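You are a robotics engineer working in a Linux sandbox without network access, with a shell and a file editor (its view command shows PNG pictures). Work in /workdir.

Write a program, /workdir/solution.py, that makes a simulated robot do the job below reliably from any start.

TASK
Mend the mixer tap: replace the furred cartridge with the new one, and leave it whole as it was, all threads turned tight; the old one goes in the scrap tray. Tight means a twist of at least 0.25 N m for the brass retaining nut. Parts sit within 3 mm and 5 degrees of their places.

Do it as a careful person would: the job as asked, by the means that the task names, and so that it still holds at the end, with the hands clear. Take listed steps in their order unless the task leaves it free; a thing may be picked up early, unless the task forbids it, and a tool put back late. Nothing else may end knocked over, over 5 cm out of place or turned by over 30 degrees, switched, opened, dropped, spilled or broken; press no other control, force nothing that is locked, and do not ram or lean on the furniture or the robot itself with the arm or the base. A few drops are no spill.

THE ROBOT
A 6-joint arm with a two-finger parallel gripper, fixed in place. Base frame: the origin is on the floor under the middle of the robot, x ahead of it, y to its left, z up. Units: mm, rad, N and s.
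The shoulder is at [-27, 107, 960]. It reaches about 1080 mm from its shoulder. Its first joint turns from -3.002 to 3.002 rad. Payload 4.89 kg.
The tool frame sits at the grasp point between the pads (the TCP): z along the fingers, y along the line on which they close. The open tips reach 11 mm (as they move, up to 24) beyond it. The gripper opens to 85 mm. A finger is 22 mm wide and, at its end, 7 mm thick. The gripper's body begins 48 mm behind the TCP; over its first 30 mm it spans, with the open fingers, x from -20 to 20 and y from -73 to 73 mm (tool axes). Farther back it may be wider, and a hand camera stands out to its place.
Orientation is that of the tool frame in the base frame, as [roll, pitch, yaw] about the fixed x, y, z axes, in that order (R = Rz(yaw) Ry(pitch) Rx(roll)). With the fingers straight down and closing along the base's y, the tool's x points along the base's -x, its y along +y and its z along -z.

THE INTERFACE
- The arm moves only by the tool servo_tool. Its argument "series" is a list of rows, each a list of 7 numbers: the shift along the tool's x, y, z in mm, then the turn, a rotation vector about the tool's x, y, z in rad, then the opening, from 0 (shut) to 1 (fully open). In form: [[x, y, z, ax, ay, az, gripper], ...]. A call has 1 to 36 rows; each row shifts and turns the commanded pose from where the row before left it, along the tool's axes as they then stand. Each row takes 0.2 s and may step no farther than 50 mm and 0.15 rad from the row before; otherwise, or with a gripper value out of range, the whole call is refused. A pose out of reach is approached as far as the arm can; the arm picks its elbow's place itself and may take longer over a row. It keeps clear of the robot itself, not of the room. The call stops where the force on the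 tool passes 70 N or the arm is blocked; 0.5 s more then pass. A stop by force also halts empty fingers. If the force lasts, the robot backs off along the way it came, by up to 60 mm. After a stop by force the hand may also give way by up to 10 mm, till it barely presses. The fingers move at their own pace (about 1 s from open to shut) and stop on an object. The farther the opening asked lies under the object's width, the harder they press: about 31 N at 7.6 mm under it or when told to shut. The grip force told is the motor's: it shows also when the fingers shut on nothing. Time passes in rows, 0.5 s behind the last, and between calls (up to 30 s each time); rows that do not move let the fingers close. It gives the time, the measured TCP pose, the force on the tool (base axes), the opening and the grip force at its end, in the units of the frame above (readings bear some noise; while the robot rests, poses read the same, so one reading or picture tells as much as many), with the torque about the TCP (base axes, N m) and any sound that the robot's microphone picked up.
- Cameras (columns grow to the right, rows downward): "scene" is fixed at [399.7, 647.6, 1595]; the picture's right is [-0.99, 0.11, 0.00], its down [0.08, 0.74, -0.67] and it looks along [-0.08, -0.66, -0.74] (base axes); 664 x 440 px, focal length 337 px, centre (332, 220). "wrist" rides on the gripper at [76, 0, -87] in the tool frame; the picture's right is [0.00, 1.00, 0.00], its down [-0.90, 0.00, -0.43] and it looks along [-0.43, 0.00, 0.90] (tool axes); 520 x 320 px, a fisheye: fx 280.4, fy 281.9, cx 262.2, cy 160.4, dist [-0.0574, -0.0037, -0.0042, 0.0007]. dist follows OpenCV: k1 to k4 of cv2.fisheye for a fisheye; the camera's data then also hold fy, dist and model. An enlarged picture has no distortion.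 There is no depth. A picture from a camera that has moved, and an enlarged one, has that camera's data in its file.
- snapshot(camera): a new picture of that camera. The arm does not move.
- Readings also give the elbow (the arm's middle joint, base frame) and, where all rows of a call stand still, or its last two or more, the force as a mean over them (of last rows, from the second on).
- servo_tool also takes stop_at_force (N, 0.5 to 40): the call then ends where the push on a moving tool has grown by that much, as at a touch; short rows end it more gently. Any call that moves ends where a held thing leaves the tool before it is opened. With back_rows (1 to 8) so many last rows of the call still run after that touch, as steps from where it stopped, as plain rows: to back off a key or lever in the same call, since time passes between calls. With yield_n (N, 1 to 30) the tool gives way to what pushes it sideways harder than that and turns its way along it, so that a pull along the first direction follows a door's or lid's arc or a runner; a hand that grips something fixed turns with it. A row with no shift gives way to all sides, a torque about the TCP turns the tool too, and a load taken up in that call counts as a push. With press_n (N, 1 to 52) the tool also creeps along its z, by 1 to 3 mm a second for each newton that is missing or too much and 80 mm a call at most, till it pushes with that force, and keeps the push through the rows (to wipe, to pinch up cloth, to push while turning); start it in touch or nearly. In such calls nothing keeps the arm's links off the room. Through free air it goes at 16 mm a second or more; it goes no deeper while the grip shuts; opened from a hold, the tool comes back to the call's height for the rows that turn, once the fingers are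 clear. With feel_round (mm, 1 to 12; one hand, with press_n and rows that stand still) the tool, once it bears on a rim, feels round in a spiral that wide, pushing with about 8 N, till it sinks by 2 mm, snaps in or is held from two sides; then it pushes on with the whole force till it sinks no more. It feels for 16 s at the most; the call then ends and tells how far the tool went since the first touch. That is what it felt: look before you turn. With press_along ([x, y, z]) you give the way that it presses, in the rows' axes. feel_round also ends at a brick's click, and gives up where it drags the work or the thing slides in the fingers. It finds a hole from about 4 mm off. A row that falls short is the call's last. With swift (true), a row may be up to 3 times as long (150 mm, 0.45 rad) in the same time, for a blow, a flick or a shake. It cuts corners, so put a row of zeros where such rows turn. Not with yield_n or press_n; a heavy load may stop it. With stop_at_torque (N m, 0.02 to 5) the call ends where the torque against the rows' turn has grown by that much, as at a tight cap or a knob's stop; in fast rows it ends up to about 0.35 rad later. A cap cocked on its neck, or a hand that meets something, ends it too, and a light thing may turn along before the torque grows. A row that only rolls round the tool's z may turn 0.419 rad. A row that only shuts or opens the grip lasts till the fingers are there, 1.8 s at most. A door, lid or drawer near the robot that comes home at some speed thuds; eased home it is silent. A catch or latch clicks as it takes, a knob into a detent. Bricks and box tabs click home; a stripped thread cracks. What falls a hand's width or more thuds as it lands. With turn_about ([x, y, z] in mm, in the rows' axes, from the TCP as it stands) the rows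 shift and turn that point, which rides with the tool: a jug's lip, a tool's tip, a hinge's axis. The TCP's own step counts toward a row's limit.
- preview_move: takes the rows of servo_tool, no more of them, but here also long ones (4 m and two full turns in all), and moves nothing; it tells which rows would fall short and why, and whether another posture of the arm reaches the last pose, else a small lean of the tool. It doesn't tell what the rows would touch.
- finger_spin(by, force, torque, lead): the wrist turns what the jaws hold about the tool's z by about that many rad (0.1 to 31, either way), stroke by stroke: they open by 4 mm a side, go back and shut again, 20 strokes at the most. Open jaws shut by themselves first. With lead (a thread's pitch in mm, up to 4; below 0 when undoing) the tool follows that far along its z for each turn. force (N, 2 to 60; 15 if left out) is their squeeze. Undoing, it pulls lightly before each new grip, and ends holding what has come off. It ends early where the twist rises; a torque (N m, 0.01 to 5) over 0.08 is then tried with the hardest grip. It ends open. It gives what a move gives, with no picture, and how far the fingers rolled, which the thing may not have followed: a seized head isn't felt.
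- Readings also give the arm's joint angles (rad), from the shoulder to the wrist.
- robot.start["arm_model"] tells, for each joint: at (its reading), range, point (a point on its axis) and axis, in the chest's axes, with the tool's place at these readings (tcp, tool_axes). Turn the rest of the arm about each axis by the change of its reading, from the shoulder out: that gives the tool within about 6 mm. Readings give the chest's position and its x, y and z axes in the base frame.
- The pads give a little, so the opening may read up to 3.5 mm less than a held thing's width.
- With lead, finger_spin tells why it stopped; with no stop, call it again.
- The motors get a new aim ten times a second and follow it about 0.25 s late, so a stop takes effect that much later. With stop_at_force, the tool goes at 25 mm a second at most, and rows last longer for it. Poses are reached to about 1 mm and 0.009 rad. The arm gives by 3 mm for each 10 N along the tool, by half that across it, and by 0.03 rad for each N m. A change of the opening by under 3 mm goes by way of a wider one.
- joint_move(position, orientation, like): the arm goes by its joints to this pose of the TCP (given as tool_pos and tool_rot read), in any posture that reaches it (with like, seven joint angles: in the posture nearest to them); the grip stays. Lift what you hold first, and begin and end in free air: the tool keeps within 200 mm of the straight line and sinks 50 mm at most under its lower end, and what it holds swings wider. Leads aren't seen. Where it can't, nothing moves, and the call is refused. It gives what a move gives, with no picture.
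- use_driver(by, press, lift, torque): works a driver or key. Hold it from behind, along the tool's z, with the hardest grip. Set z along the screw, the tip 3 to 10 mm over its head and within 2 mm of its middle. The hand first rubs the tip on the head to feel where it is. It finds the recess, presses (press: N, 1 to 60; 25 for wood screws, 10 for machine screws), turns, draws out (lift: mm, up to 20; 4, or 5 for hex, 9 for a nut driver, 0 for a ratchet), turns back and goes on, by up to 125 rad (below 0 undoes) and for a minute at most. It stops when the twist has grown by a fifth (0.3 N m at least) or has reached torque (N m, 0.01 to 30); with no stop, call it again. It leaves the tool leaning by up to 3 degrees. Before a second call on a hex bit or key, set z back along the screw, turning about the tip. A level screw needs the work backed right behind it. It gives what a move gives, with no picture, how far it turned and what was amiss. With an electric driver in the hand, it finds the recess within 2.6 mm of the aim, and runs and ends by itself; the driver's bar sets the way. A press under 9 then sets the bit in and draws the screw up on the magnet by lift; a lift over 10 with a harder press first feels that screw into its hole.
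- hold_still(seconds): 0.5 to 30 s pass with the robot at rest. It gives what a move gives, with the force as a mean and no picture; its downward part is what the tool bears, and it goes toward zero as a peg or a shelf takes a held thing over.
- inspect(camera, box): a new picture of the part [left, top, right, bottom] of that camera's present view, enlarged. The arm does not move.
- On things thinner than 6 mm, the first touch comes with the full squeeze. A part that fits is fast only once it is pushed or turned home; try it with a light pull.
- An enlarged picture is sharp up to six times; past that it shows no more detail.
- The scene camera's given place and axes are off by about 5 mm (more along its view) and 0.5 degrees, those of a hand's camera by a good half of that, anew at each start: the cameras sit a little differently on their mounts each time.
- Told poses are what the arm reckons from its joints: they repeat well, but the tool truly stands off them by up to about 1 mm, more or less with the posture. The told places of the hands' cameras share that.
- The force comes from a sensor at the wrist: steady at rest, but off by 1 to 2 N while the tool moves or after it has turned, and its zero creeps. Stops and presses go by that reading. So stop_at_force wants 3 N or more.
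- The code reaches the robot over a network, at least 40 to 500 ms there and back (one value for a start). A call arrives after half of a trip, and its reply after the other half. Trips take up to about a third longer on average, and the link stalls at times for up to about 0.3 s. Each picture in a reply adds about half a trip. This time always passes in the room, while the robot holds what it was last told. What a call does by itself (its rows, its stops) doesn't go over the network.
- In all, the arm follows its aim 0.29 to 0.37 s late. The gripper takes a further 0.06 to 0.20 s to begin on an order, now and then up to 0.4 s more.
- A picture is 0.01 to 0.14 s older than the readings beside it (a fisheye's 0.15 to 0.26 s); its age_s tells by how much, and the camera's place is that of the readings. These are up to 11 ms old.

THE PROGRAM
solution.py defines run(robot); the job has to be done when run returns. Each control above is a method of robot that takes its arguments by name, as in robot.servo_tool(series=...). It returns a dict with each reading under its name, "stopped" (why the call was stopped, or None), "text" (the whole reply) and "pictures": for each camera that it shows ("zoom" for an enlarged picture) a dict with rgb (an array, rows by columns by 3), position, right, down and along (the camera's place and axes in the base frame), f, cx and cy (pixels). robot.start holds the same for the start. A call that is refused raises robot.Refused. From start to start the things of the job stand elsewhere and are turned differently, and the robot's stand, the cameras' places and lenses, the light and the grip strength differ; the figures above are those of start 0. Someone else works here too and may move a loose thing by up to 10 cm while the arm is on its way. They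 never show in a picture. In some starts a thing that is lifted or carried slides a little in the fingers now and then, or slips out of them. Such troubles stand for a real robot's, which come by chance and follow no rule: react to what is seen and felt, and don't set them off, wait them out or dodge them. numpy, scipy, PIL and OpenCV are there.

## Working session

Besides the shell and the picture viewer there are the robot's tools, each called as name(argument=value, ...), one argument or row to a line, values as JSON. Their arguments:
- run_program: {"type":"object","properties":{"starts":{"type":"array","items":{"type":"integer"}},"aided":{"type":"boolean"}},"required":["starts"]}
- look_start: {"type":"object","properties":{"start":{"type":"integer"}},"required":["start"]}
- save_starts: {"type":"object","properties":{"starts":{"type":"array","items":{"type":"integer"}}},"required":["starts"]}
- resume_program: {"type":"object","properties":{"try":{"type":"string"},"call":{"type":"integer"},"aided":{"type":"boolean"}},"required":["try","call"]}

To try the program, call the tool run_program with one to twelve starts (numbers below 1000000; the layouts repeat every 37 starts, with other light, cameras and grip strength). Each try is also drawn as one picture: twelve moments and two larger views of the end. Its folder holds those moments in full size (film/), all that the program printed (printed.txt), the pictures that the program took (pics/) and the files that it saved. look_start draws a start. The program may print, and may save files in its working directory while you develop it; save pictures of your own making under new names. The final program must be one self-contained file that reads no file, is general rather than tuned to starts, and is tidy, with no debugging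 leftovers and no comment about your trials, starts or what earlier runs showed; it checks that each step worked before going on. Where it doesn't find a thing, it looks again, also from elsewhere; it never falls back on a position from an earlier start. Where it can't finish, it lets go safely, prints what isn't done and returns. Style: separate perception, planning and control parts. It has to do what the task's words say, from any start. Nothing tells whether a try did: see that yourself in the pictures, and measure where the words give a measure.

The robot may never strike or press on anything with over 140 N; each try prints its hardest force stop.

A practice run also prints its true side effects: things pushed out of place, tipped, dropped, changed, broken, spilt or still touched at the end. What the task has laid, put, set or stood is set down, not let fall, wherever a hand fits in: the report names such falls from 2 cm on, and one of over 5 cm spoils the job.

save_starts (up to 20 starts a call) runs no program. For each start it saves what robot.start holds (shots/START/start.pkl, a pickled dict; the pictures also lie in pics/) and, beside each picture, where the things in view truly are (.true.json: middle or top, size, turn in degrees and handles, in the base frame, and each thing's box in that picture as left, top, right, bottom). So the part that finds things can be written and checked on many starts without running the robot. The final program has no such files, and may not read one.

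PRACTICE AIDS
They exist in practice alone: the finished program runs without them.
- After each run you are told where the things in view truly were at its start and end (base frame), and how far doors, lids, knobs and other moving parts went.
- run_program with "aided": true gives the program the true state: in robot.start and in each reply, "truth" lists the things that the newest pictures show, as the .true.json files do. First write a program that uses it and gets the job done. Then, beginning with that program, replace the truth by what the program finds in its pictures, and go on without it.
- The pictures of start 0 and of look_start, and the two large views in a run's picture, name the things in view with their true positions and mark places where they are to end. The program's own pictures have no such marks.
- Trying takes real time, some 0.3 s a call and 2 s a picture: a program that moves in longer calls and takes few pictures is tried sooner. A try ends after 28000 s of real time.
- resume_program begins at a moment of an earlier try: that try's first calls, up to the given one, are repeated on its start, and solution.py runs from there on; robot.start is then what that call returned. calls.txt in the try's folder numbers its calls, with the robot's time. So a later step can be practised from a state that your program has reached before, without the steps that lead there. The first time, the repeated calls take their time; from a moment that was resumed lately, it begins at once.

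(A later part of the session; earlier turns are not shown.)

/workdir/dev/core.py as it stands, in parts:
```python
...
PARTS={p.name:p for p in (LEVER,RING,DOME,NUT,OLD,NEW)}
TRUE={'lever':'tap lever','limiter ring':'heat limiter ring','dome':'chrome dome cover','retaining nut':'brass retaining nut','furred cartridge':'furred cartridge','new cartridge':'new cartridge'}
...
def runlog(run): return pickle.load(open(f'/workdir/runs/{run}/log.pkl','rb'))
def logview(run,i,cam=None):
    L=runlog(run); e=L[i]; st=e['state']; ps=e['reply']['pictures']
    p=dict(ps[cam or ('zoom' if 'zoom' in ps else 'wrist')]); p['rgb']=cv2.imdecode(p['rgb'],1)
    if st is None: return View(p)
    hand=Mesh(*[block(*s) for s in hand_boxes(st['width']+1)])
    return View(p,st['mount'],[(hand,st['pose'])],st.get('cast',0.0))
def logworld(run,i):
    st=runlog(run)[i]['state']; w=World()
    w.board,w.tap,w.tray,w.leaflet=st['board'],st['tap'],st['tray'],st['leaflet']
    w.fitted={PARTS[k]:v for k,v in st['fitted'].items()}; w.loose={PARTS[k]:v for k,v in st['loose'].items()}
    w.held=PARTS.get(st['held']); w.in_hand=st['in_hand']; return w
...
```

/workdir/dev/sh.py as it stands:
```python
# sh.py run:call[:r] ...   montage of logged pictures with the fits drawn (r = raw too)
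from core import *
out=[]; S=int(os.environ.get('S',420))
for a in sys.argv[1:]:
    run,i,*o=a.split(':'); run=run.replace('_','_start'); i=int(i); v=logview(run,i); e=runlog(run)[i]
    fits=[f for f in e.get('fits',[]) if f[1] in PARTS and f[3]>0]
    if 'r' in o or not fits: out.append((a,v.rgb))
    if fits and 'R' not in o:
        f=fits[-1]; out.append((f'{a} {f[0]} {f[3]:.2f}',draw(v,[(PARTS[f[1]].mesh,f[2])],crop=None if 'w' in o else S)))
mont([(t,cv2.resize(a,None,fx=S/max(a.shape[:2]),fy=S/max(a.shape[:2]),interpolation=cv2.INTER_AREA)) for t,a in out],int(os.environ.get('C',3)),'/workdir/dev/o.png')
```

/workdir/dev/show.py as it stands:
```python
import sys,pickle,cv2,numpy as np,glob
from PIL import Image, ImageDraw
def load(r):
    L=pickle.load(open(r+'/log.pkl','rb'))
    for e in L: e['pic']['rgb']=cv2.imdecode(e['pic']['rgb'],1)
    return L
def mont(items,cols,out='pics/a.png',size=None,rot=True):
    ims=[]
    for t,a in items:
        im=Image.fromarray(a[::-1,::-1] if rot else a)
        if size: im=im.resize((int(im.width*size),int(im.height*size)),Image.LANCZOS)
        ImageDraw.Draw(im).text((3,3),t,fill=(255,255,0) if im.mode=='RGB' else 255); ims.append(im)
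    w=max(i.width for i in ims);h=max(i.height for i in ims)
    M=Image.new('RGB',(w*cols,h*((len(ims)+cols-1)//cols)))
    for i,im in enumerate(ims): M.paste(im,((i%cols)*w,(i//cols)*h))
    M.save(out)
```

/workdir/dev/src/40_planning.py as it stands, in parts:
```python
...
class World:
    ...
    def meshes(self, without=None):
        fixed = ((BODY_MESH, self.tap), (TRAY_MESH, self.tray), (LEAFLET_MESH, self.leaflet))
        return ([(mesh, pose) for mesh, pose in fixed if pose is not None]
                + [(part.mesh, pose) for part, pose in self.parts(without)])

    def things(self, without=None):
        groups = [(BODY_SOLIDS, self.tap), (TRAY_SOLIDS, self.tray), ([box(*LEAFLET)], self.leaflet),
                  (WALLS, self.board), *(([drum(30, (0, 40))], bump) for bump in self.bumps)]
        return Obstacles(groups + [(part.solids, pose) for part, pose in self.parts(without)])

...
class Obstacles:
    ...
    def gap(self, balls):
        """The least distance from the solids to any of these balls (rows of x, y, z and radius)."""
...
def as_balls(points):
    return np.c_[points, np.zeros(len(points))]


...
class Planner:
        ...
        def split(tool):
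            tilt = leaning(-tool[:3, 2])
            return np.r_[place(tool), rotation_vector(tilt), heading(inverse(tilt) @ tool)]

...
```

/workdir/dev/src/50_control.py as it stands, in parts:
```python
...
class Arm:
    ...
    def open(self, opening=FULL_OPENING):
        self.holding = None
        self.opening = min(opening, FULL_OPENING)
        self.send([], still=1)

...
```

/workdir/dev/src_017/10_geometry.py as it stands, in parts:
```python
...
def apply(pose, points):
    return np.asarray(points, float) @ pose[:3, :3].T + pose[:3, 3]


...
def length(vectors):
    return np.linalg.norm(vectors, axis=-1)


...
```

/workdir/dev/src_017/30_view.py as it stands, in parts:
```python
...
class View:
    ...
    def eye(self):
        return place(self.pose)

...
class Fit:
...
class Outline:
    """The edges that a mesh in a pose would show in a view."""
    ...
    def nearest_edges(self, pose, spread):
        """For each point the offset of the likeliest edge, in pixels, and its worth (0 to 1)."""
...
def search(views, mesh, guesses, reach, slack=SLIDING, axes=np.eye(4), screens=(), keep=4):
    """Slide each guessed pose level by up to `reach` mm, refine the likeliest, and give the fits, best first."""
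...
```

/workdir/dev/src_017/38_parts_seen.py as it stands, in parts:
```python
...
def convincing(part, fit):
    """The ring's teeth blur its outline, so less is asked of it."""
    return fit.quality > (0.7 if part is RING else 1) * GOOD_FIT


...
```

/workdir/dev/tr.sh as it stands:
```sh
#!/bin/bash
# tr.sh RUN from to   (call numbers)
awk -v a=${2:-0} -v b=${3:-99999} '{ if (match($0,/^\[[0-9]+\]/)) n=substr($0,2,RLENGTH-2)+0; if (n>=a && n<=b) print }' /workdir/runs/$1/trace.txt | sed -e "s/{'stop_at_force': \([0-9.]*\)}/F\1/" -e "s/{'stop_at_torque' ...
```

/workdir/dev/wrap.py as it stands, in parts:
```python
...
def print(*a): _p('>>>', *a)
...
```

run_program(
  starts=[14,15,20,22,23,25,26,27,30,31,32,21],
  aided=true,
)

```text
start 14: the program ran to its end; ended at 780 s after 388 calls; force stops 0; side effects: none; picture: runs/018_start14/film.png
truly, at the start (base frame, mm): new cartridge middle [600.0, -358.0, 789.0], turned 55.0 degrees; chrome dome cover middle [781.0, -321.0, 888.0], turned -135.0 degrees; tap lever middle [763.0, -303.0, 923.0], turned -135.0 degrees; scrap tray top [654.0, -470.0, 753.0], turned -135.0 degrees
truly, at the end (base frame, mm): chrome dome cover middle [780.0, -320.0, 888.0], turned -8.0 degrees; tap lever middle [762.0, -302.0, 923.0], turned -135.0 degrees; furred cartridge middle [655.0, -470.0, 793.0], turned -134.0 degrees; scrap tray top [654.0, -470.0, 753.0], turned -135.0 degrees; scrap tray middle [654.0, -470.0, 764.0], turned -135.0 degrees; mixer tap body middle [763.0, -304.0, 812.0], turned -135.0 degrees; mixer tap leaflet middle [913.0, -503.0, 873.0], turned -137.0 degrees; tap repair work board middle [763.0, -303.0, 744.0], turned -135.0 degrees
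DROP 43 lever [  0.  -0. 218.]
DROP 93 dome [ -0.  -0. 219.]
DROP 165 retaining nut [ 95. 230.  74.]
DROP 180 furred cartridge [  1.   0. 197.]
The nut was tightened to 0.50 N m.
DROP 320 dome [   4. -220.  132.]
calls 389 cpu 74

start 15: the program ran to its end; ended at 1300 s after 566 calls; force stops 0; side effects: mixer limiter on the floor; picture: runs/018_start15/film.png
truly, at the start (base frame, mm): new cartridge middle [684.0, -325.0, 789.0], turned 132.0 degrees; chrome dome cover middle [852.0, -322.0, 888.0], turned -135.0 degrees; tap lever middle [834.0, -304.0, 923.0], turned -135.0 degrees; scrap tray top [769.0, -435.0, 753.0], turned -20.0 degrees
truly, at the end (base frame, mm): new cartridge middle [852.0, -321.0, 887.0], turned 44.0 degrees; brass retaining nut middle [852.0, -321.0, 885.0], turned -13.0 degrees; chrome dome cover middle [852.0, -321.0, 888.0], turned -135.0 degrees; tap lever middle [873.0, -172.0, 770.0], turned -134.0 degrees; furred cartridge middle [773.0, -438.0, 793.0], turned -137.0 degrees; scrap tray top [773.0, -438.0, 753.0], turned -22.0 degrees; scrap tray middle [773.0, -438.0, 764.0], turned -22.0 degrees; mixer tap body middle [836.0, -305.0, 812.0], turned -135.0 degrees; tap repair work board middle [835.0, -304.0, 744.0], turned -135.0 degrees; mixer tap leaflet middle [1095.0, -507.0, 873.0], turned -129.0 degrees; parcel work board middle [891.0, -361.0, 602.0], turned -135.0 degrees
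DROP 189 retaining nut [  0.  -1. 219.]
DROP 216 retaining nut [ 41. 112. 129.]
The nut was tightened to 0.48 N m.
DROP 385 limiter ring [ 33. 110. 207.]
Setback (fit the limiter ring): the limiter ring lies where the hand cannot get at it.
Setback (fit the limiter ring): the limiter ring lies where the hand cannot get at it.
Setback (fit the limiter ring): the fingers met something on their way to a part.
Setback (fit the limiter ring): the fingers met something on their way to a part.
Setback (fit the limiter ring): the fingers closed to 17 mm on a part of 32 mm.
Setback (fit the limiter ring): the limiter ring lies where the hand cannot get at it.
Setback (fit the limiter ring): the limiter ring lies where the hand cannot get at it.
Stopped: it went wrong too often. Not done: fit the limiter ring; fit the lever; see that the furred cartridge is still in the tray.
calls 567 cpu 138

start 20: the program ran to its end; ended at 791 s after 367 calls; force stops 0; side effects: none; picture: runs/018_start20/film.png
truly, at the start (base frame, mm): new cartridge middle [519.0, -261.0, 780.0], turned -13.0 degrees; chrome dome cover middle [781.0, -251.0, 888.0], turned -135.0 degrees; tap lever middle [763.0, -233.0, 923.0], turned -135.0 degrees; scrap tray top [654.0, -399.0, 753.0], turned -135.0 degrees
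truly, at the end (base frame, mm): chrome dome cover middle [782.0, -251.0, 888.0], turned -136.0 degrees; tap lever middle [763.0, -233.0, 923.0], turned -135.0 degrees; furred cartridge middle [654.0, -400.0, 793.0], turned -135.0 degrees; scrap tray top [654.0, -399.0, 753.0], turned -135.0 degrees; scrap tray middle [654.0, -399.0, 764.0], turned -135.0 degrees; mixer tap body middle [765.0, -234.0, 812.0], turned -135.0 degrees; tap repair work board middle [764.0, -233.0, 744.0], turned -135.0 degrees; mixer tap leaflet middle [1021.0, -354.0, 873.0], turned -126.0 degrees
DROP 44 lever [  -3. -111.  215.]
Setback (take off the lever): the fingers met something on their way to a part.
DROP 89 limiter ring [  75. -120.  206.]
DROP 226 retaining nut [ 85. 119. 198.]
The nut was tightened to 0.59 N m.
calls 368 cpu 54

start 22: the program ran to its end; ended at 617 s after 324 calls; force stops 0; side effects: none; picture: runs/018_start22/film.png
truly, at the start (base frame, mm): new cartridge middle [602.0, -436.0, 789.0], turned -115.0 degrees; chrome dome cover middle [781.0, -392.0, 888.0], turned -135.0 degrees; tap lever middle [763.0, -374.0, 923.0], turned -135.0 degrees; scrap tray top [693.0, -508.0, 753.0], turned -46.0 degrees
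truly, at the end (base frame, mm): chrome dome cover middle [782.0, -392.0, 888.0], turned -136.0 degrees; tap lever middle [764.0, -374.0, 923.0], turned -135.0 degrees; furred cartridge middle [693.0, -508.0, 793.0], turned -136.0 degrees; scrap tray top [693.0, -508.0, 753.0], turned -46.0 degrees; scrap tray middle [693.0, -508.0, 764.0], turned -46.0 degrees; mixer tap body middle [765.0, -376.0, 812.0], turned -135.0 degrees; tap repair work board middle [764.0, -375.0, 744.0], turned -135.0 degrees; mixer tap leaflet middle [947.0, -548.0, 873.0], turned -128.0 degrees
DROP 44 lever [  26. -130.  129.]
The nut was tightened to 0.46 N m.
calls 325 cpu 40

start 23: the program ran to its end; ended at 787 s after 415 calls; force stops 0; side effects: none; picture: runs/018_start23/film.png
truly, at the start (base frame, mm): new cartridge middle [526.0, -271.0, 780.0], turned 165.0 degrees; chrome dome cover middle [640.0, -392.0, 888.0], turned -135.0 degrees; tap lever middle [622.0, -374.0, 923.0], turned -135.0 degrees; scrap tray top [430.0, -485.0, 753.0], turned 141.0 degrees; scrap tray middle [430.0, -485.0, 764.0], turned 141.0 degrees; mixer tap body middle [623.0, -375.0, 812.0], turned -135.0 degrees
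truly, at the end (base frame, mm): chrome dome cover middle [640.0, -392.0, 888.0], turned -135.0 degrees; tap lever middle [622.0, -374.0, 923.0], turned -135.0 degrees; furred cartridge middle [430.0, -485.0, 793.0], turned -136.0 degrees; scrap tray top [430.0, -485.0, 753.0], turned 141.0 degrees; scrap tray middle [430.0, -485.0, 764.0], turned 141.0 degrees; mixer tap body middle [623.0, -375.0, 812.0], turned -135.0 degrees; tap repair work board middle [622.0, -374.0, 744.0], turned -135.0 degrees; mixer tap leaflet middle [738.0, -674.0, 873.0], turned -154.0 degrees
DROP 40 lever [ -0.   0. 219.]
DROP 55 lever [   6. -111.  223.]
DROP 182 retaining nut [-26. 190.  74.]
DROP 199 furred cartridge [  1.  -0. 186.]
DROP 229 furred cartridge [ 63. 110.  77.]
The nut was tightened to 0.50 N m.
calls 416 cpu 82

start 25: the program ran to its end; ended at 726 s after 337 calls; force stops 0; side effects: none; picture: runs/018_start25/film.png
truly, at the start (base frame, mm): new cartridge middle [682.0, -392.0, 789.0], turned 71.0 degrees; chrome dome cover middle [852.0, -322.0, 888.0], turned -135.0 degrees; tap lever middle [834.0, -304.0, 923.0], turned -135.0 degrees; scrap tray top [793.0, -438.0, 753.0], turned 137.0 degrees
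truly, at the end (base frame, mm): chrome dome cover middle [852.0, -323.0, 888.0], turned 15.0 degrees; tap lever middle [834.0, -304.0, 923.0], turned -136.0 degrees; furred cartridge middle [793.0, -440.0, 793.0], turned -136.0 degrees; scrap tray top [794.0, -439.0, 753.0], turned 137.0 degrees; scrap tray middle [794.0, -439.0, 764.0], turned 137.0 degrees; mixer tap body middle [836.0, -306.0, 812.0], turned -135.0 degrees; tap repair work board middle [835.0, -304.0, 744.0], turned -135.0 degrees; mixer tap leaflet middle [1035.0, -578.0, 873.0], turned -118.0 degrees; parcel work board middle [891.0, -361.0, 602.0], turned -135.0 degrees
DROP 59 limiter ring [ -5. 211. 188.]
DROP 97 dome [  75. -210.  149.]
The nut was tightened to 0.53 N m.
DROP 270 dome [  59. -165.  196.]
calls 338 cpu 47

start 26: the program ran to its end; ended at 550 s after 254 calls; force stops 0; side effects: none; picture: runs/018_start26/film.png
truly, at the start (base frame, mm): new cartridge middle [710.0, -313.0, 780.0], turned 120.0 degrees; chrome dome cover middle [817.0, -427.0, 888.0], turned -135.0 degrees; tap lever middle [799.0, -409.0, 923.0], turned -135.0 degrees; scrap tray top [712.0, -525.0, 753.0], turned -78.0 degrees
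truly, at the end (base frame, mm): new cartridge middle [784.0, -392.0, 876.0], turned 73.0 degrees; heat limiter ring middle [609.0, -531.0, 754.0], turned -135.0 degrees; brass retaining nut middle [680.0, -431.0, 758.0], turned -75.0 degrees; chrome dome cover middle [911.0, -211.0, 762.0], turned -135.0 degrees; tap lever middle [844.0, -270.0, 770.0], turned -135.0 degrees; furred cartridge middle [712.0, -525.0, 793.0], turned -135.0 degrees; scrap tray top [712.0, -525.0, 753.0], turned -78.0 degrees; scrap tray middle [712.0, -525.0, 764.0], turned -78.0 degrees; mixer tap body middle [800.0, -411.0, 812.0], turned -135.0 degrees; tap repair work board middle [799.0, -410.0, 744.0], turned -135.0 degrees; mixer tap leaflet middle [1008.0, -620.0, 873.0], turned -149.0 degrees
DROP 127 retaining nut [ -1.   0. 196.]
DROP 197 new cartridge [ 16.  -0. 196.]
Stopped: the new cartridge is nowhere to be seen. Not done: fit the new cartridge; fit the retaining nut; fit the dome; fit the limiter ring; fit the lever; see that the furred cartridge is still in the tray.
calls 255 cpu 66

start 27: the program ran to its end; ended at 784 s after 397 calls; force stops 0; side effects: none; picture: runs/018_start27/film.png
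truly, at the start (base frame, mm): new cartridge middle [659.0, -293.0, 780.0], turned -89.0 degrees; chrome dome cover middle [817.0, -357.0, 888.0], turned -135.0 degrees; tap lever middle [799.0, -339.0, 923.0], turned -135.0 degrees; scrap tray top [760.0, -474.0, 753.0], turned -41.0 degrees
truly, at the end (base frame, mm): chrome dome cover middle [817.0, -357.0, 888.0], turned -135.0 degrees; tap lever middle [798.0, -339.0, 923.0], turned -135.0 degrees; furred cartridge middle [761.0, -476.0, 793.0], turned -134.0 degrees; scrap tray top [760.0, -475.0, 753.0], turned -41.0 degrees; scrap tray middle [760.0, -475.0, 764.0], turned -41.0 degrees; mixer tap body middle [800.0, -341.0, 812.0], turned -135.0 degrees; tap repair work board middle [799.0, -339.0, 744.0], turned -135.0 degrees; mixer tap leaflet middle [1052.0, -519.0, 873.0], turned -140.0 degrees; parcel work board middle [856.0, -396.0, 602.0], turned -135.0 degrees
DROP 146 furred cartridge [-32.  88. 190.]
DROP 209 new cartridge [156.  66. 156.]
The nut was tightened to 0.59 N m.
calls 398 cpu 62

start 30: the program ran to its end; ended at 622 s after 286 calls; force stops 0; side effects: mixer cartridge on the floor; picture: runs/018_start30/film.png
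truly, at the start (base frame, mm): new cartridge middle [639.0, 213.0, 758.0], turned -84.0 degrees; chrome dome cover middle [830.0, 375.0, 888.0], turned -90.0 degrees; tap lever middle [804.0, 375.0, 923.0], turned -90.0 degrees; scrap tray top [844.0, 212.0, 753.0], turned -45.0 degrees
truly, at the end (base frame, mm): brass retaining nut middle [825.0, 474.0, 758.0], turned -150.0 degrees; chrome dome cover middle [756.0, 264.0, 762.0], turned -149.0 degrees; tap lever middle [739.0, 494.0, 770.0], turned -90.0 degrees; furred cartridge middle [843.0, 211.0, 793.0], turned -90.0 degrees; scrap tray top [844.0, 212.0, 753.0], turned -45.0 degrees; scrap tray middle [844.0, 212.0, 764.0], turned -45.0 degrees; mixer tap leaflet middle [1121.0, 307.0, 873.0], turned -97.0 degrees; mixer tap body middle [806.0, 375.0, 812.0], turned -90.0 degrees; tap repair work board middle [805.0, 375.0, 744.0], turned -90.0 degrees
DROP 56 lever [ -0.  -0. 218.]
DROP 89 limiter ring [  64. -172.  164.]
DROP 119 dome [  1.  -1. 218.]
DROP 134 dome [  0.   0. 202.]
DROP 242 new cartridge [ 51. 123. 187.]
Stopped: the new cartridge is nowhere to be seen. Not done: fit the new cartridge; fit the retaining nut; fit the dome; fit the limiter ring; fit the lever; see that the furred cartridge is still in the tray.
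calls 287 cpu 71

start 31: the program ran to its end; ended at 763 s after 390 calls; force stops 0; side effects: none; picture: runs/018_start31/film.png
truly, at the start (base frame, mm): new cartridge middle [695.0, -329.0, 789.0], turned 120.0 degrees; chrome dome cover middle [852.0, -322.0, 888.0], turned -135.0 degrees; tap lever middle [834.0, -304.0, 923.0], turned -135.0 degrees; scrap tray top [764.0, -440.0, 753.0], turned 115.0 degrees
truly, at the end (base frame, mm): chrome dome cover middle [853.0, -324.0, 888.0], turned -136.0 degrees; tap lever middle [835.0, -306.0, 923.0], turned -135.0 degrees; furred cartridge middle [764.0, -441.0, 793.0], turned -136.0 degrees; scrap tray top [764.0, -441.0, 753.0], turned 115.0 degrees; scrap tray middle [764.0, -441.0, 764.0], turned 115.0 degrees; mixer tap body middle [836.0, -307.0, 812.0], turned -135.0 degrees; tap repair work board middle [835.0, -305.0, 744.0], turned -135.0 degrees; mixer tap leaflet middle [1047.0, -529.0, 873.0], turned -136.0 degrees
DROP 170 new cartridge [107. 116.  88.]
The nut was tightened to 0.59 N m.
DROP 327 lever [ 25. -50. 213.]
DROP 359 lever [  64. -119.   43.]
calls 391 cpu 51

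start 32: the program ran to its end; ended at 796 s after 363 calls; force stops 0; side effects: none; picture: runs/018_start32/film.png
truly, at the start (base frame, mm): new cartridge middle [543.0, -435.0, 789.0], turned -11.0 degrees; chrome dome cover middle [746.0, -357.0, 888.0], turned -135.0 degrees; tap lever middle [728.0, -339.0, 923.0], turned -135.0 degrees; scrap tray top [649.0, -483.0, 753.0], turned 143.0 degrees
truly, at the end (base frame, mm): chrome dome cover middle [746.0, -356.0, 888.0], turned -4.0 degrees; tap lever middle [728.0, -338.0, 923.0], turned -135.0 degrees; furred cartridge middle [650.0, -484.0, 793.0], turned -135.0 degrees; scrap tray top [649.0, -483.0, 753.0], turned 143.0 degrees; scrap tray middle [649.0, -483.0, 764.0], turned 143.0 degrees; mixer tap body middle [729.0, -339.0, 812.0], turned -135.0 degrees; tap repair work board middle [728.0, -339.0, 744.0], turned -135.0 degrees; mixer tap leaflet middle [884.0, -608.0, 873.0], turned -123.0 degrees
The nut was tightened to 0.46 N m.
DROP 266 dome [  94. -221.  201.]
DROP 280 dome [  93. -219.  202.]
DROP 314 limiter ring [  14. -210.  194.]
calls 364 cpu 47

start 21: the program ran to its end; ended at 1064 s after 471 calls; force stops 0; side effects: none; picture: runs/018_start21/film.png
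truly, at the start (base frame, mm): new cartridge middle [639.0, 91.0, 780.0], turned -145.0 degrees; chrome dome cover middle [830.0, 175.0, 888.0], turned -90.0 degrees; tap lever middle [804.0, 175.0, 923.0], turned -90.0 degrees; scrap tray top [732.0, -30.0, 753.0], turned 86.0 degrees
truly, at the end (base frame, mm): new cartridge middle [832.0, 176.0, 887.0], turned -89.0 degrees; heat limiter ring middle [832.0, 177.0, 906.0], turned 106.0 degrees; brass retaining nut middle [832.0, 176.0, 885.0], turned 147.0 degrees; chrome dome cover middle [832.0, 176.0, 888.0], turned 82.0 degrees; tap lever middle [802.0, 269.0, 769.0], turned -177.0 degrees; furred cartridge middle [734.0, -29.0, 793.0], turned -90.0 degrees; scrap tray top [733.0, -29.0, 753.0], turned 86.0 degrees; mixer tap body middle [808.0, 176.0, 812.0], turned -90.0 degrees; tap repair work board middle [806.0, 176.0, 744.0], turned -90.0 degrees; mixer tap leaflet middle [1063.0, 81.0, 873.0], turned -95.0 degrees; scrap tray middle [733.0, -29.0, 764.0], turned 86.0 degrees
DROP 80 dome [-12. 164. 214.]
The nut was tightened to 0.70 N m.
DROP 298 limiter ring [ -4. 118. 123.]
DROP 335 lever [ -1.  -1. 219.]
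Setback (fit the lever): the fingers met something on their way to a part.
Setback (fit the lever): the fingers met something on their way to a part.
Setback (fit the lever): the fingers met something on their way to a part.
Setback (fit the lever): the fingers met something on their way to a part.
Setback (fit the lever): the fingers met something on their way to a part.
Setback (fit the lever): the fingers met something on their way to a part.
Setback (fit the lever): the fingers met something on their way to a part.
Stopped: it went wrong too often. Not done: fit the lever; see that the furred cartridge is still in the tray.
calls 472 cpu 134
```

```bash
cd /workdir/dev; cat > tq.sh <<'E'
#!/bin/bash
W=${W:-165} ./tr.sh "$@" | grep -v "look_from/travel\|attempt/recover\|let_go/open\|recover/let_go\|overview/snap\|Fit(\[0. 0. 0.\]" | sed -e 's/ t=[0-9.]*//' -e 's/ Tz=[-0-9.]*//' -e 's/ j6=[-0-9.]*//' -e 's/ [0-9.]*s$//' -e 's/look_at\/close_up inspect/look/'
E
chmod +x tq.sh; ./tq.sh 018_start21 335 365; echo; ./tq.sh 018_start20 44 62
```

```text
[335] bring/travel n7 p=[831.3 177.2 968.9] F=[-0.2 -0.4 -0.5] w=59.1 thud DROP: the held thing left the tool 
>>> DROP 335 lever [ -1. -1. 219.]
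>>> Setback (fit the lever): the part has slipped from the fingers.
[340] look
 TRUE tap lever [801.0 271.0 769.0] -177.0 90 [735.0 802.0]
[342] look
 * fit_anyhow lever -> Fit([826.2 183.9 917.2] b[ 3.7 -7.9 167.2] h-1.2 l22.2 q=0.38 seen=1146)
 * examine lever -> None
[344] look
 * examine lever -> None
[352] look
[354] look
 * fit_anyhow lever -> Fit([828. 252.5 774.9] b[ 1.8 -76.5 24.9] h4.2 l90.0 q=0.56 seen=858)
 * examine lever -> None
[356] look
[358] look
 * fit_anyhow lever -> Fit([614.4 26.8 764.5] b[215.4 149.1 14.5] h-92.8 l95.6 q=0.27 seen=783)
 * examine lever -> None
[360] look
[362] look
 * fit_anyhow lever -> Fit([714.6 3.3 773.8] b[115.2 172.7 23.8] h95.9 l87.5 q=0.43 seen=959)
 * examine lever -> None
[364] look

[44] set_down/travel n6 p=[862.7 -174.6 963.5] F=[0.1 0.6 -0.1] w=59.2 thud DROP: the held thing left the tool 
>>> DROP 44 lever [ -3. -111. 215.]
>>> Setback (take off the lever): the part has slipped from the fingers.
[49] look
 TRUE tap lever [838.0 -167.0 769.0] 140.0 90 [735.0 802.0]
[51] look
 TRUE heat limiter ring [781.0 -251.0 906.0] -135.0 0 [901.0 912.0]
 TRUE brass retaining nut [781.0 -251.0 885.0] -135.0 0 [877.0 894.0]
 * fit_anyhow lever -> Fit([ 842.9 -200. 773.9] b[ -7.3 -79.3 25. ] h4.7 l92.1 q=0.69 seen=1025)
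 * examine lever -> [ 842.8 -200. 774.3] b[ -7.2 -79.3 25.4] h4.7 l92.1
 * fitting_grasp lever -> None
 * regrasp lever -> (Grasp([-2.9 15.2 21.9] z[0.16 -0.85 -0.5] y[-0.98 -0.19 0.0] 65) [ 877. -162.5 748.9] b[ -5. -130. -0.] h-161.0 l0.0)
[52] close_on/travel n26 p=[875.9 -160.3 835.2] F=[1.1 -3.2 0.3] w=65.3 
[53] close_on/feel n11 F5 p=[858.7 -180.5 793.4] F=[0.9 -0.8 0.8] w=65.3 STOP11
>>> Setback (take off the lever): the fingers met something on their way to a part.
[59] look
 TRUE tap lever [838.0 -167.0 769.0] 139.0 90 [735.0 802.0]
[61] look
 * fit_anyhow lever -> Fit([ 841.4 -199.7 775.2] b[ -6. -78.5 26.3] h2.9 l93.9 q=0.67 seen=830)
 * examine lever -> [ 841.4 -199.7 775.1] b[ -6. -78.5 26.2] h2.9 l93.9
 * fitting_grasp lever -> None
 * regrasp lever -> (Grasp([-2.3 12.2 16.3] z[0.18 -0.95 -0.26] y[-0.98 -0.19 0.0] 65) [ 877.9 -159.3 755.2] b[ -3.3 -132.9 6.3] h-160.5 l15.0)
[62] close_on/travel n17 p=[865.2 -173.9 858.5] F=[-0.2 0.1 0.1] w=65.3 
```

```bash
cd /workdir/dev; ./tq.sh 018_start21 365 405 | grep -v "look$"; S=400 C=4 python sh.py 018_21:352:r 018_21:354:r 018_21:344:R 018_20:49:R 018_20:51:r
```

```text
 * fit_anyhow lever -> Fit([698.7 -6.8 785. ] b[131.1 182.7 35. ] h172.9 l94.2 q=0.40 seen=774)
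 * examine lever -> None
 * fit_anyhow lever -> Fit([771.1 235.9 780.9] b[ 58.8 -60. 30.9] h179.5 l95.4 q=0.42 seen=667)
 * examine lever -> None
 * fit_anyhow lever -> Fit([729.4 414.9 737.9] b[ 100.5 -239. -12.1] h97.9 l79.6 q=0.40 seen=999)
 * examine lever -> None
 * fit_anyhow lever -> Fit([726.6 214.6 752.2] b[103.2 -38.7 2.2] h-105.1 l91.8 q=0.34 seen=948)
 * examine lever -> None
 * fit_anyhow lever -> Fit([726.9 195.4 747.4] b[103. -19.5 -2.6] h-104.4 l87.1 q=0.35 seen=953)
 * examine lever -> None
 * fit_anyhow lever -> Fit([726.4 3.6 755. ] b[103.5 172.3 5. ] h-106.1 l95.4 q=0.42 seen=724)
 * examine lever -> None
 * fit_anyhow lever -> Fit([715.9 -60.3 749.1] b[113.9 236.2 -0.9] h-102.5 l88.4 q=0.49 seen=587)
 * examine lever -> None
 * fit_anyhow lever -> Fit([878.2 467.7 764. ] b[ -48.4 -291.8 14. ] h-4.9 l96.4 q=0.33 seen=1037)
 * examine lever -> None
 * fit_anyhow lever -> Fit([827. 251.7 776. ] b[ 2.8 -75.8 26. ] h3.1 l91.8 q=0.64 seen=1059)
 * examine lever -> [827.2 251.8 775.3] b[ 2.6 -75.9 25.3] h3.1 l91.8
 * fitting_grasp lever -> None
 * regrasp lever -> (Grasp([-2.7 15.2 21.9] z[0.15 -0.85 -0.5] y[-0.98 -0.17 0.0] 65) [824.8 305.9 750. ] b[ 5. -130. 0.] h-159.6 l0.0)
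[399] close_on/travel n26 p=[825.3 302.2 857.0] F=[-1.9 3.0 2.2] w=65.1 
[400] close_on/travel n2 p=[824.7 303.0 836.9] F=[-1.5 3.2 2.1] w=65.1 
[401] close_on/feel n11 F5 p=[826.0 278.3 798.2] F=[0.1 0.0 0.1] w=65.1 STOP11
>>> Setback (fit the lever): the fingers met something on their way to a part.
```

View /workdir/dev/o.png

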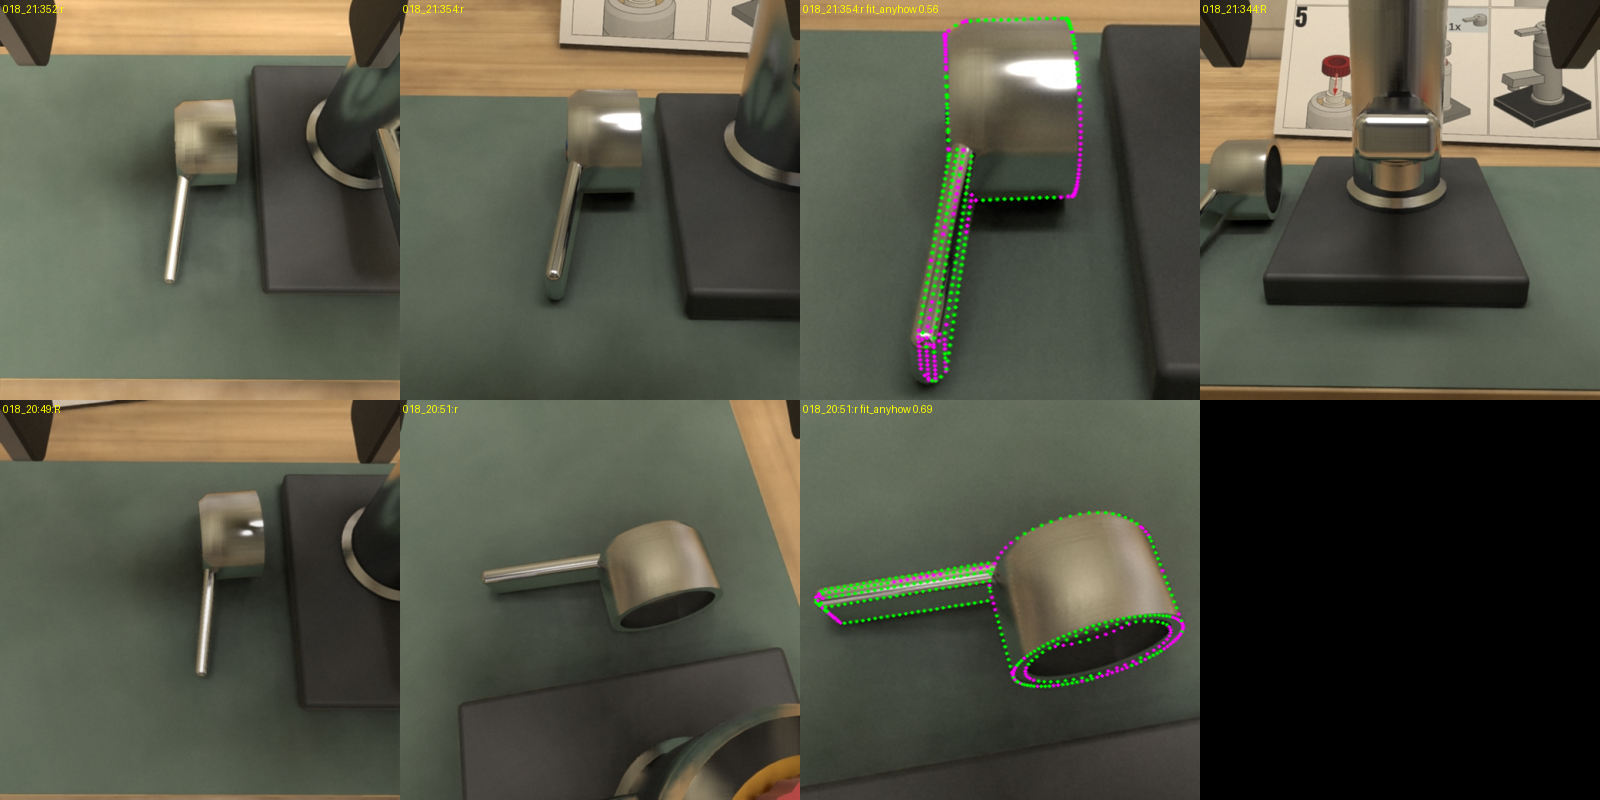

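```bash
cd /workdir/dev; ./tq.sh 018_start26 197 215 ; echo;  ./tq.sh 018_start30 242 250; echo; ./tq.sh 018_start15 385 570 | grep -v "look$\|examine.*None\|fitting_grasp.*None\|close_on/travel" | grep -v "q=0.[012]" | cut -c1-130 | head -70
```

```text
[197] bring/travel n9 p=[806.0 -415.7 944.9] F=[-1.3 -1.8 1.6] w=45.2 DROP: the held thing left the tool 
>>> DROP 197 new cartridge [ 16. -0. 196.]
>>> Setback (fit the new cartridge): the part has slipped from the fingers.
[202] look
 TRUE new cartridge [784.0 -392.0 876.0] 73.0 10 [833.0 920.0]
 * examine new cartridge -> None
[204] look
 * examine new cartridge -> None
[212] look
 * examine new cartridge -> None
[214] look

[242] bring/travel n5 p=[779.1 251.6 935.7] F=[0.0 0.7 -1.1] w=44.8 thud DROP: the held thing left the tool 
>>> DROP 242 new cartridge [ 51. 123. 187.]
>>> Setback (fit the new cartridge): the part has slipped from the fingers.
[247] look
 TRUE new cartridge [771.0 224.0 18.0] 50.0 90 [-5.0 40.0]
 * examine new cartridge -> None

[385] bring/travel n6 p=[751.9 -375.7 956.6] F=[0.6 0.8 0.2] w=42.0 thud DROP: the held thing left the tool 
>>> DROP 385 limiter ring [ 33. 110. 207.]
>>> Setback (fit the limiter ring): the part has slipped from the fingers.
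 TRUE heat limiter ring [384.0 -131.0 5.0] 100.0 180 [0.0 11.0]
 * fit_anyhow limiter ring -> Fit([ 749.6 -391.8 769.5] b[ 22.9 122.5 19.8] h24.6 l91.3 q=0.52 seen=295)
 * examine limiter ring -> [ 749.6 -391.8 769.7] b[ 22.9 122.5 20. ] h24.6 l91.3
>>> Setback (fit the limiter ring): the limiter ring lies where the hand cannot get at it.
 * fit_anyhow limiter ring -> Fit([ 756. -447.4 771.5] b[-21. 157.3 21.8] h-8.6 l90.0 q=0.72 seen=128)
 * fit_anyhow limiter ring -> Fit([ 767.1 -476.5 760.3] b[-49.4 170.1 10.6] h-154.5 l76.2 q=0.78 seen=223)
 * fit_anyhow limiter ring -> Fit([ 750.8 -380.3 775.1] b[ 30.1 113.6 25.4] h-155.4 l89.5 q=0.41 seen=291)
 * examine limiter ring -> [ 750.8 -380.3 775.1] b[ 30.1 113.6 25.4] h-155.4 l89.5
>>> Setback (fit the limiter ring): the limiter ring lies where the hand cannot get at it.
 * fit_anyhow limiter ring -> Fit([ 789.4 -400.7 768.1] b[-11.5 100.7 18.4] h-157.6 l81.6 q=0.58 seen=223)
 * examine limiter ring -> [ 788.1 -399.9 769.3] b[-10.1 101.1 19.6] h-157.6 l81.6
 * regrasp limiter ring -> (Grasp([-5.2 21.4 7.9] z[0.23 -0.94 -0.26] y[-0.97 -0.24 0.0] 48) [ 656.4 -412. 757.6] b[ 74.5 202.7 7.
[453] close_on/feel n11 F5 p=[786.6 -405.2 800.3] F=[-1.0 -0.5 1.1] w=48.4 STOP11
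>>> Setback (fit the limiter ring): the fingers met something on their way to a part.
 * fit_anyhow limiter ring -> Fit([ 810. -405.2 768. ] b[-29.3 89.3 18.3] h-156.4 l85.1 q=0.37 seen=142)
 * fit_anyhow limiter ring -> Fit([ 758. -472.9 760.4] b[-40.3 174. 10.7] h-155.5 l77.1 q=0.78 seen=225)
 * fit_anyhow limiter ring -> Fit([ 778.1 -395.4 774.4] b[ 0.2 105. 24.7] h-156.5 l84.6 q=0.54 seen=215)
 * examine limiter ring -> [ 778.1 -395.4 774.4] b[ 0.2 105. 24.7] h-156.5 l84.6
 * regrasp limiter ring -> (Grasp([ 1.4 22. 7.9] z[-0.06 -0.96 -0.26] y[1.0 -0.06 0.0] 48) [ 656. -407.8 757.6] b[ 77.7 200. 7.9] 
[507] close_on/feel n11 F5 p=[776.3 -401.3 800.1] F=[0.7 -1.2 0.4] w=48.4 STOP11
>>> Setback (fit the limiter ring): the fingers met something on their way to a part.
 * fit_anyhow limiter ring -> Fit([ 800.6 -409.8 778.9] b[-26. 99.2 29.2] h25.2 l93.4 q=0.47 seen=306)
 * examine limiter ring -> [ 800.6 -409.8 778.9] b[-26. 99.2 29.2] h25.2 l93.4
 * regrasp limiter ring -> (Grasp([-6. 22. 2.] z[0.26 -0.96 -0.0] y[0.96 0.26 0.0] 39) [ 655.2 -407. 760.9] b[ 78.9 200. 11.2] h-1
[518] close_on/feel n11 F5 p=[801.4 -406.6 802.7] F=[-0.6 0.3 0.6] w=39.2 
[519] close_on/settle n2 p=[801.7 -406.6 802.6] F=[-1.0 1.0 2.6] w=39.2 
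[520] close_on/settle n2 p=[801.6 -406.6 802.6] F=[-0.9 1.0 2.7] w=39.6 
[521] close_on/settle n2 p=[802.0 -406.8 802.4] F=[-0.3 3.6 4.9] w=39.6 
[522] close_on/grip n1 p=[801.7 -406.6 804.2] F=[-1.5 1.0 5.7] w=17.2 
>>> Setback (fit the limiter ring): the fingers closed to 17 mm on a part of 32 mm.
 TRUE furred cartridge [773.0 -438.0 793.0] -137.0 0 [753.0 833.0]
 TRUE scrap tray [773.0 -438.0 764.0] -22.0 0 [749.0 779.0]
 TRUE mixer tap body [836.0 -305.0 812.0] -135.0 0 [749.0 875.0]
 * fit_anyhow limiter ring -> Fit([ 821.9 -432.9 769.5] b[-57.3 100.5 19.8] h-66.1 l81.2 q=0.47 seen=283)
 * fit_anyhow limiter ring -> Fit([ 722.9 -461.2 774.5] b[ -7.3 190.5 24.8] h24.8 l117.5 q=0.43 seen=257)
 * examine limiter ring -> [ 723.7 -461.8 772.8] b[ -8.3 190.4 23.1] h24.8 l117.5
>>> Setback (fit the limiter ring): the limiter ring lies where the hand cannot get at it.
 * fit_anyhow limiter ring -> Fit([ 748. -468.8 759.3] b[-30.4 178.1 9.6] h-156.8 l78.5 q=0.74 seen=223)
 * fit_anyhow limiter ring -> Fit([ 716. -432.3 770.1] b[ 18. 175. 20.4] h-64.4 l100.6 q=0.48 seen=267)
 * examine limiter ring -> [ 716.2 -432. 771.3] b[ 18.1 174.6 21.6] h-64.4 l100.6
>>> Setback (fit the limiter ring): the limiter ring lies where the hand cannot get at it.
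>>> Stopped: it went wrong too often. Not done: fit the limiter ring; fit the lever; see that the furred cartridge is still in the
[563] run/recover n6 p=[725.9 -435.3 909.3] F=[-11.7 11.0 -10.9] w=85.2 
[566] run/rise n3 p=[726.0 -435.7 1009.1] F=[-11.3 11.4 -11.0] w=85.2 
```

```bash
cd /workdir/dev; cat > tq.py <<'E'
import sys,re,glob
for f in sorted(glob.glob(f'/workdir/runs/{sys.argv[1]}*/trace.txt')):
    L=[l for l in open(f) if re.search(r'\] (tighten|turn_nut|wind_back|screw_on)/',l)]
    k=[i for i,l in enumerate(L) if 'tighten/open' in l]
    if not k: continue
    g=lambda l:(l.split()[1].split('/')[1][:2],float(re.search(r'Tz=(\S+)',l)[1]),float(re.search(r'j6=(\S+)',l)[1]),re.search(r"torque': ([0-9.]+)",l))
    r=[g(l) for l in L[k[0]-2:]]
    nut=[l.split(']')[1].split()[0] for l in open(f) if 'TRUE brass' in l]
    print(f.split('/')[3][:3]+'_'+f.split('/')[3][9:],'nut',(float(nut[-1])-float(nut[0])+30)%60-30,' '.join(f"{a if a!='ro' else ''}{'L'+m[1]+':' if m else ''}{t:.2f}"+(f"@{j:.2f}" if m or a=='gr' else '') for a,t,j,m in r))
E
python tq.py 018; python tq.py 017
```

```text
018_14 nut 1.0 L0.3:0.03@-0.48 L0.18:-0.29@0.11 op-0.04 -0.03 gr-0.20@0.07 0.19 0.11 0.29 0.32 0.47
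018_15 nut 2.0 L0.3:0.01@-0.44 L0.18:-0.13@0.12 op-0.02 -0.02 se-0.03 gr-0.03@0.08 0.12 0.15 0.14 0.30 0.19 0.45
018_20 nut -1.0 L0.3:0.04@-0.42 L0.18:-0.13@0.15 op0.01 0.01 gr-0.06@0.11 0.05 0.24 0.29 0.36 0.28 0.31 0.42 0.60
018_21 nut -3.0 L0.3:-0.10@-0.62 L0.18:-0.21@-0.05 op-0.05 -0.04 gr-0.14@-0.09 0.14 -0.14 -0.06 0.30 0.34 0.11 0.34 0.37 0.66
018_22 nut 1.0 L0.3:0.01@-0.56 L0.18:-0.17@0.02 op0.01 0.01 se-0.01 gr-0.09@-0.03 0.16 0.23 0.22 0.28 0.37 0.45
018_23 nut 1.0 L0.3:0.01@-0.68 L0.18:-0.21@-0.13 op0.00 -0.01 se-0.01 se0.00 se-0.01 gr-0.08@-0.16 0.06 0.20 0.27 0.15 0.12 0.40 0.49
018_25 nut 0.0 L0.3:0.00@-0.43 L0.18:-0.27@0.15 op-0.03 -0.03 gr-0.14@0.11 -0.02 0.11 0.25 0.38 0.36 0.50
018_27 nut -1.0 L0.3:0.04@-0.49 L0.18:-0.12@0.05 op0.01 0.01 gr-0.04@0.00 0.13 0.08 0.23 0.21 0.35 0.39 0.39 0.38 0.60
018_31 nut -2.0 L0.3:0.00@-0.45 L0.18:-0.18@0.12 op0.00 -0.01 se0.00 se0.01 gr-0.07@0.08 0.05 0.14 0.13 0.36 0.14 0.33 0.37 0.31 0.60
018_32 nut 2.0 L0.3:0.00@-0.55 L0.18:-0.10@0.02 op-0.01 -0.02 se0.00 se-0.01 se-0.01 gr-0.08@-0.01 0.19 0.22 0.21 0.24 0.45
017_0 nut 1.0 L0.3:0.00@-0.38 L0.18:-0.15@0.15 op0.00 0.00 gr-0.08@0.12 0.16 0.12 0.04 0.07 0.37 0.27 0.48
017_12 nut -1.0 L0.3:0.09@-0.42 L0.18:-0.04@0.12 op0.01 0.03 gr-0.05@0.08 0.20 0.16 0.17 0.32 0.30 0.28 0.35 0.62
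017_13 nut 1.0 L0.3:0.10@-0.40 L0.18:-0.15@0.15 op0.04 0.04 se0.04 gr0.04@0.10 0.19 0.21 0.08 0.23 0.10 0.43 0.49
017_18 nut 0.0 L0.3:-0.01@-0.48 L0.18:-0.18@0.10 op-0.03 -0.02 se-0.03 se-0.03 se-0.02 gr-0.16@0.06 -0.04 0.15 0.20 0.29 0.35 0.43
017_2 nut 1.0 L0.3:-0.01@-0.34 L0.18:-0.01@0.22 op-0.01 0.00 se0.00 se-0.01 se-0.01 gr-0.11@0.18 0.17 0.09 0.26 0.31 0.00 0.49
017_29 nut 1.0 L0.3:0.01@-0.43 L0.18:0.06@0.14 op-0.01 -0.03 gr-0.12@0.10 0.19 0.25 0.28 0.20 0.24 0.39
017_3 nut 1.0 L0.3:0.04@-0.41 L0.18:-0.19@0.17 op0.02 -0.01 se0.00 se0.01 gr-0.08@0.12 0.01 0.12 0.25 0.30 0.42 0.45
017_33 nut 2.0 L0.3:0.16@-0.37 L0.18:-0.08@0.15 op0.05 0.05 gr0.02@0.11 0.17 0.11 0.18 0.30 0.32 0.41 0.51
017_34 nut 2.0 L0.3:-0.02@-0.39 L0.18:-0.22@0.19 op-0.05 -0.03 gr-0.14@0.15 0.00 0.03 0.16 0.32 0.42
017_5 nut 3.0 L0.3:0.05@-0.39 L0.18:-0.06@0.16 op0.01 0.01 se0.02 se0.02 se0.02 gr-0.03@0.12 0.17 0.18 0.23 0.27 0.21 0.46
017_9 nut -1.0 L0.3:0.06@-0.48 L0.18:0.02@0.08 op0.00 0.00 gr-0.06@0.04 0.18 0.23 0.24 0.30 0.40 0.28 0.40 0.61
```

```bash
cd /workdir/dev; cat > fa.py <<'E'
from core import *
def weakest(views,mesh,pose,screens):
    A=[];
    r=[]
    F=np.zeros((2,2)); S=np.zeros((2,2)); qs=[]
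    for v in views:
        o=Outline(v,mesh,pose,screens); w=o.nearest_edges(pose,0.6)[1]
        f=(o.normals.T*(o.lengths*w))@o.normals; s=(o.normals.T*o.lengths)@o.normals+np.eye(2)
        r.append(np.linalg.eigvals(np.linalg.solve(s,f)).real.min()); qs.append((o.lengths@w)/max(40,o.lengths.sum()))
    return np.mean(r),min(qs)
def cases(pat):
  for d in sorted(glob.glob(f'/workdir/runs/{pat}*')):
    run=d.split('/')[-1]; L=runlog(run); T={}
    for i,e in enumerate(L):
        for t in e['reply'].get('truth') or []:
            if 'centre' in t: T[t['name']]=t
        for f in e.get('fits',[]):
            if f[0]=='fit_anyhow' and f[3]>0:
                part=PARTS[f[1]]; j=max(k for k in range(i) if L[k]['name']=='inspect')
                yield run,j,i,part,f[2],f[3],T[TRUE[part.name]]
if __name__=='__main__':
  R={}
  for run,j,i,part,pose,q,t in cases(sys.argv[1]):
    w=logworld(run,i); views=[logview(run,j),logview(run,i)]
    err=length(apply(pose,part.mesh.middle)-t['centre']); wk,mq=weakest(views,part.mesh,pose,w.meshes(without=part))
    pts=apply(pose,part.mesh.corners[::3]); th=w.things(without=part); pen=np.mean([th.gap(as_balls([p]))<-0.5 for p in pts])
    if q>.33: R.setdefault((part.name,err<6),[]).append(f'{q:.2f}/{wk:.2f}'+(f'/p{pen:.2f}' if pen else '')+(f'({run[9:]}:{i})' if (err<6 and not convincing(part,Fit(pose,q,0))) else ''))
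  for k in sorted(R): print(k,' '.join(sorted(R[k],reverse=not k[1])[:24]))
E
OMP_NUM_THREADS=1 python fa.py 018
```

```text
('dome', np.True_) 0.75/0.71 0.81/0.75 0.81/0.77 0.81/0.78 0.82/0.79 0.83/0.79 0.85/0.81 0.85/0.84 0.87/0.85
('furred cartridge', np.True_) 0.73/0.69/p0.08 0.74/0.67/p0.19 0.74/0.69/p0.08 0.76/0.68/p0.19 0.77/0.72
('lever', np.False_) 0.49/0.15/p0.18 0.43/0.14/p0.08 0.42/0.31/p0.16 0.42/0.12/p0.18 0.40/0.18 0.40/0.12/p0.07 0.38/0.27 0.35/0.05 0.34/0.06 0.33/0.13
('lever', np.True_) 0.56/0.53(21:354) 0.58/0.49 0.59/0.52 0.60/0.54 0.62/0.56 0.62/0.56 0.63/0.59 0.64/0.57 0.64/0.60 0.65/0.55 0.66/0.63/p0.07 0.67/0.63 0.69/0.59 0.70/0.65 0.71/0.64 0.71/0.66 0.71/0.68/p0.07 0.71/0.69 0.78/0.75/p0.07
('limiter ring', np.False_) 0.78/0.13/p0.07 0.78/0.08/p0.09 0.74/0.07/p0.07 0.72/0.31/p0.41 0.58/0.19/p0.01 0.54/0.21 0.52/0.15/p0.39 0.48/0.18/p0.16 0.47/0.20 0.47/0.19/p0.23 0.43/0.26/p0.17 0.41/0.19/p0.38 0.37/0.20/p0.35
('limiter ring', np.True_) 0.64/0.56 0.68/0.50/p0.55 0.74/0.53 0.80/0.57 0.82/0.58 0.84/0.58
('new cartridge', np.False_) 0.46/0.07/p0.86 0.37/0.33
('new cartridge', np.True_) 0.69/0.58 0.72/0.69 0.73/0.68 0.73/0.68 0.76/0.73 0.77/0.72 0.77/0.74 0.77/0.74 0.77/0.75 0.78/0.73 0.78/0.76 0.79/0.76 0.79/0.77 0.80/0.77
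('retaining nut', np.False_) 0.51/0.46 0.40/0.32/p0.09
('retaining nut', np.True_) 0.61/0.57/p0.05 0.84/0.81 0.85/0.81 0.87/0.83 0.89/0.87 0.91/0.87
```

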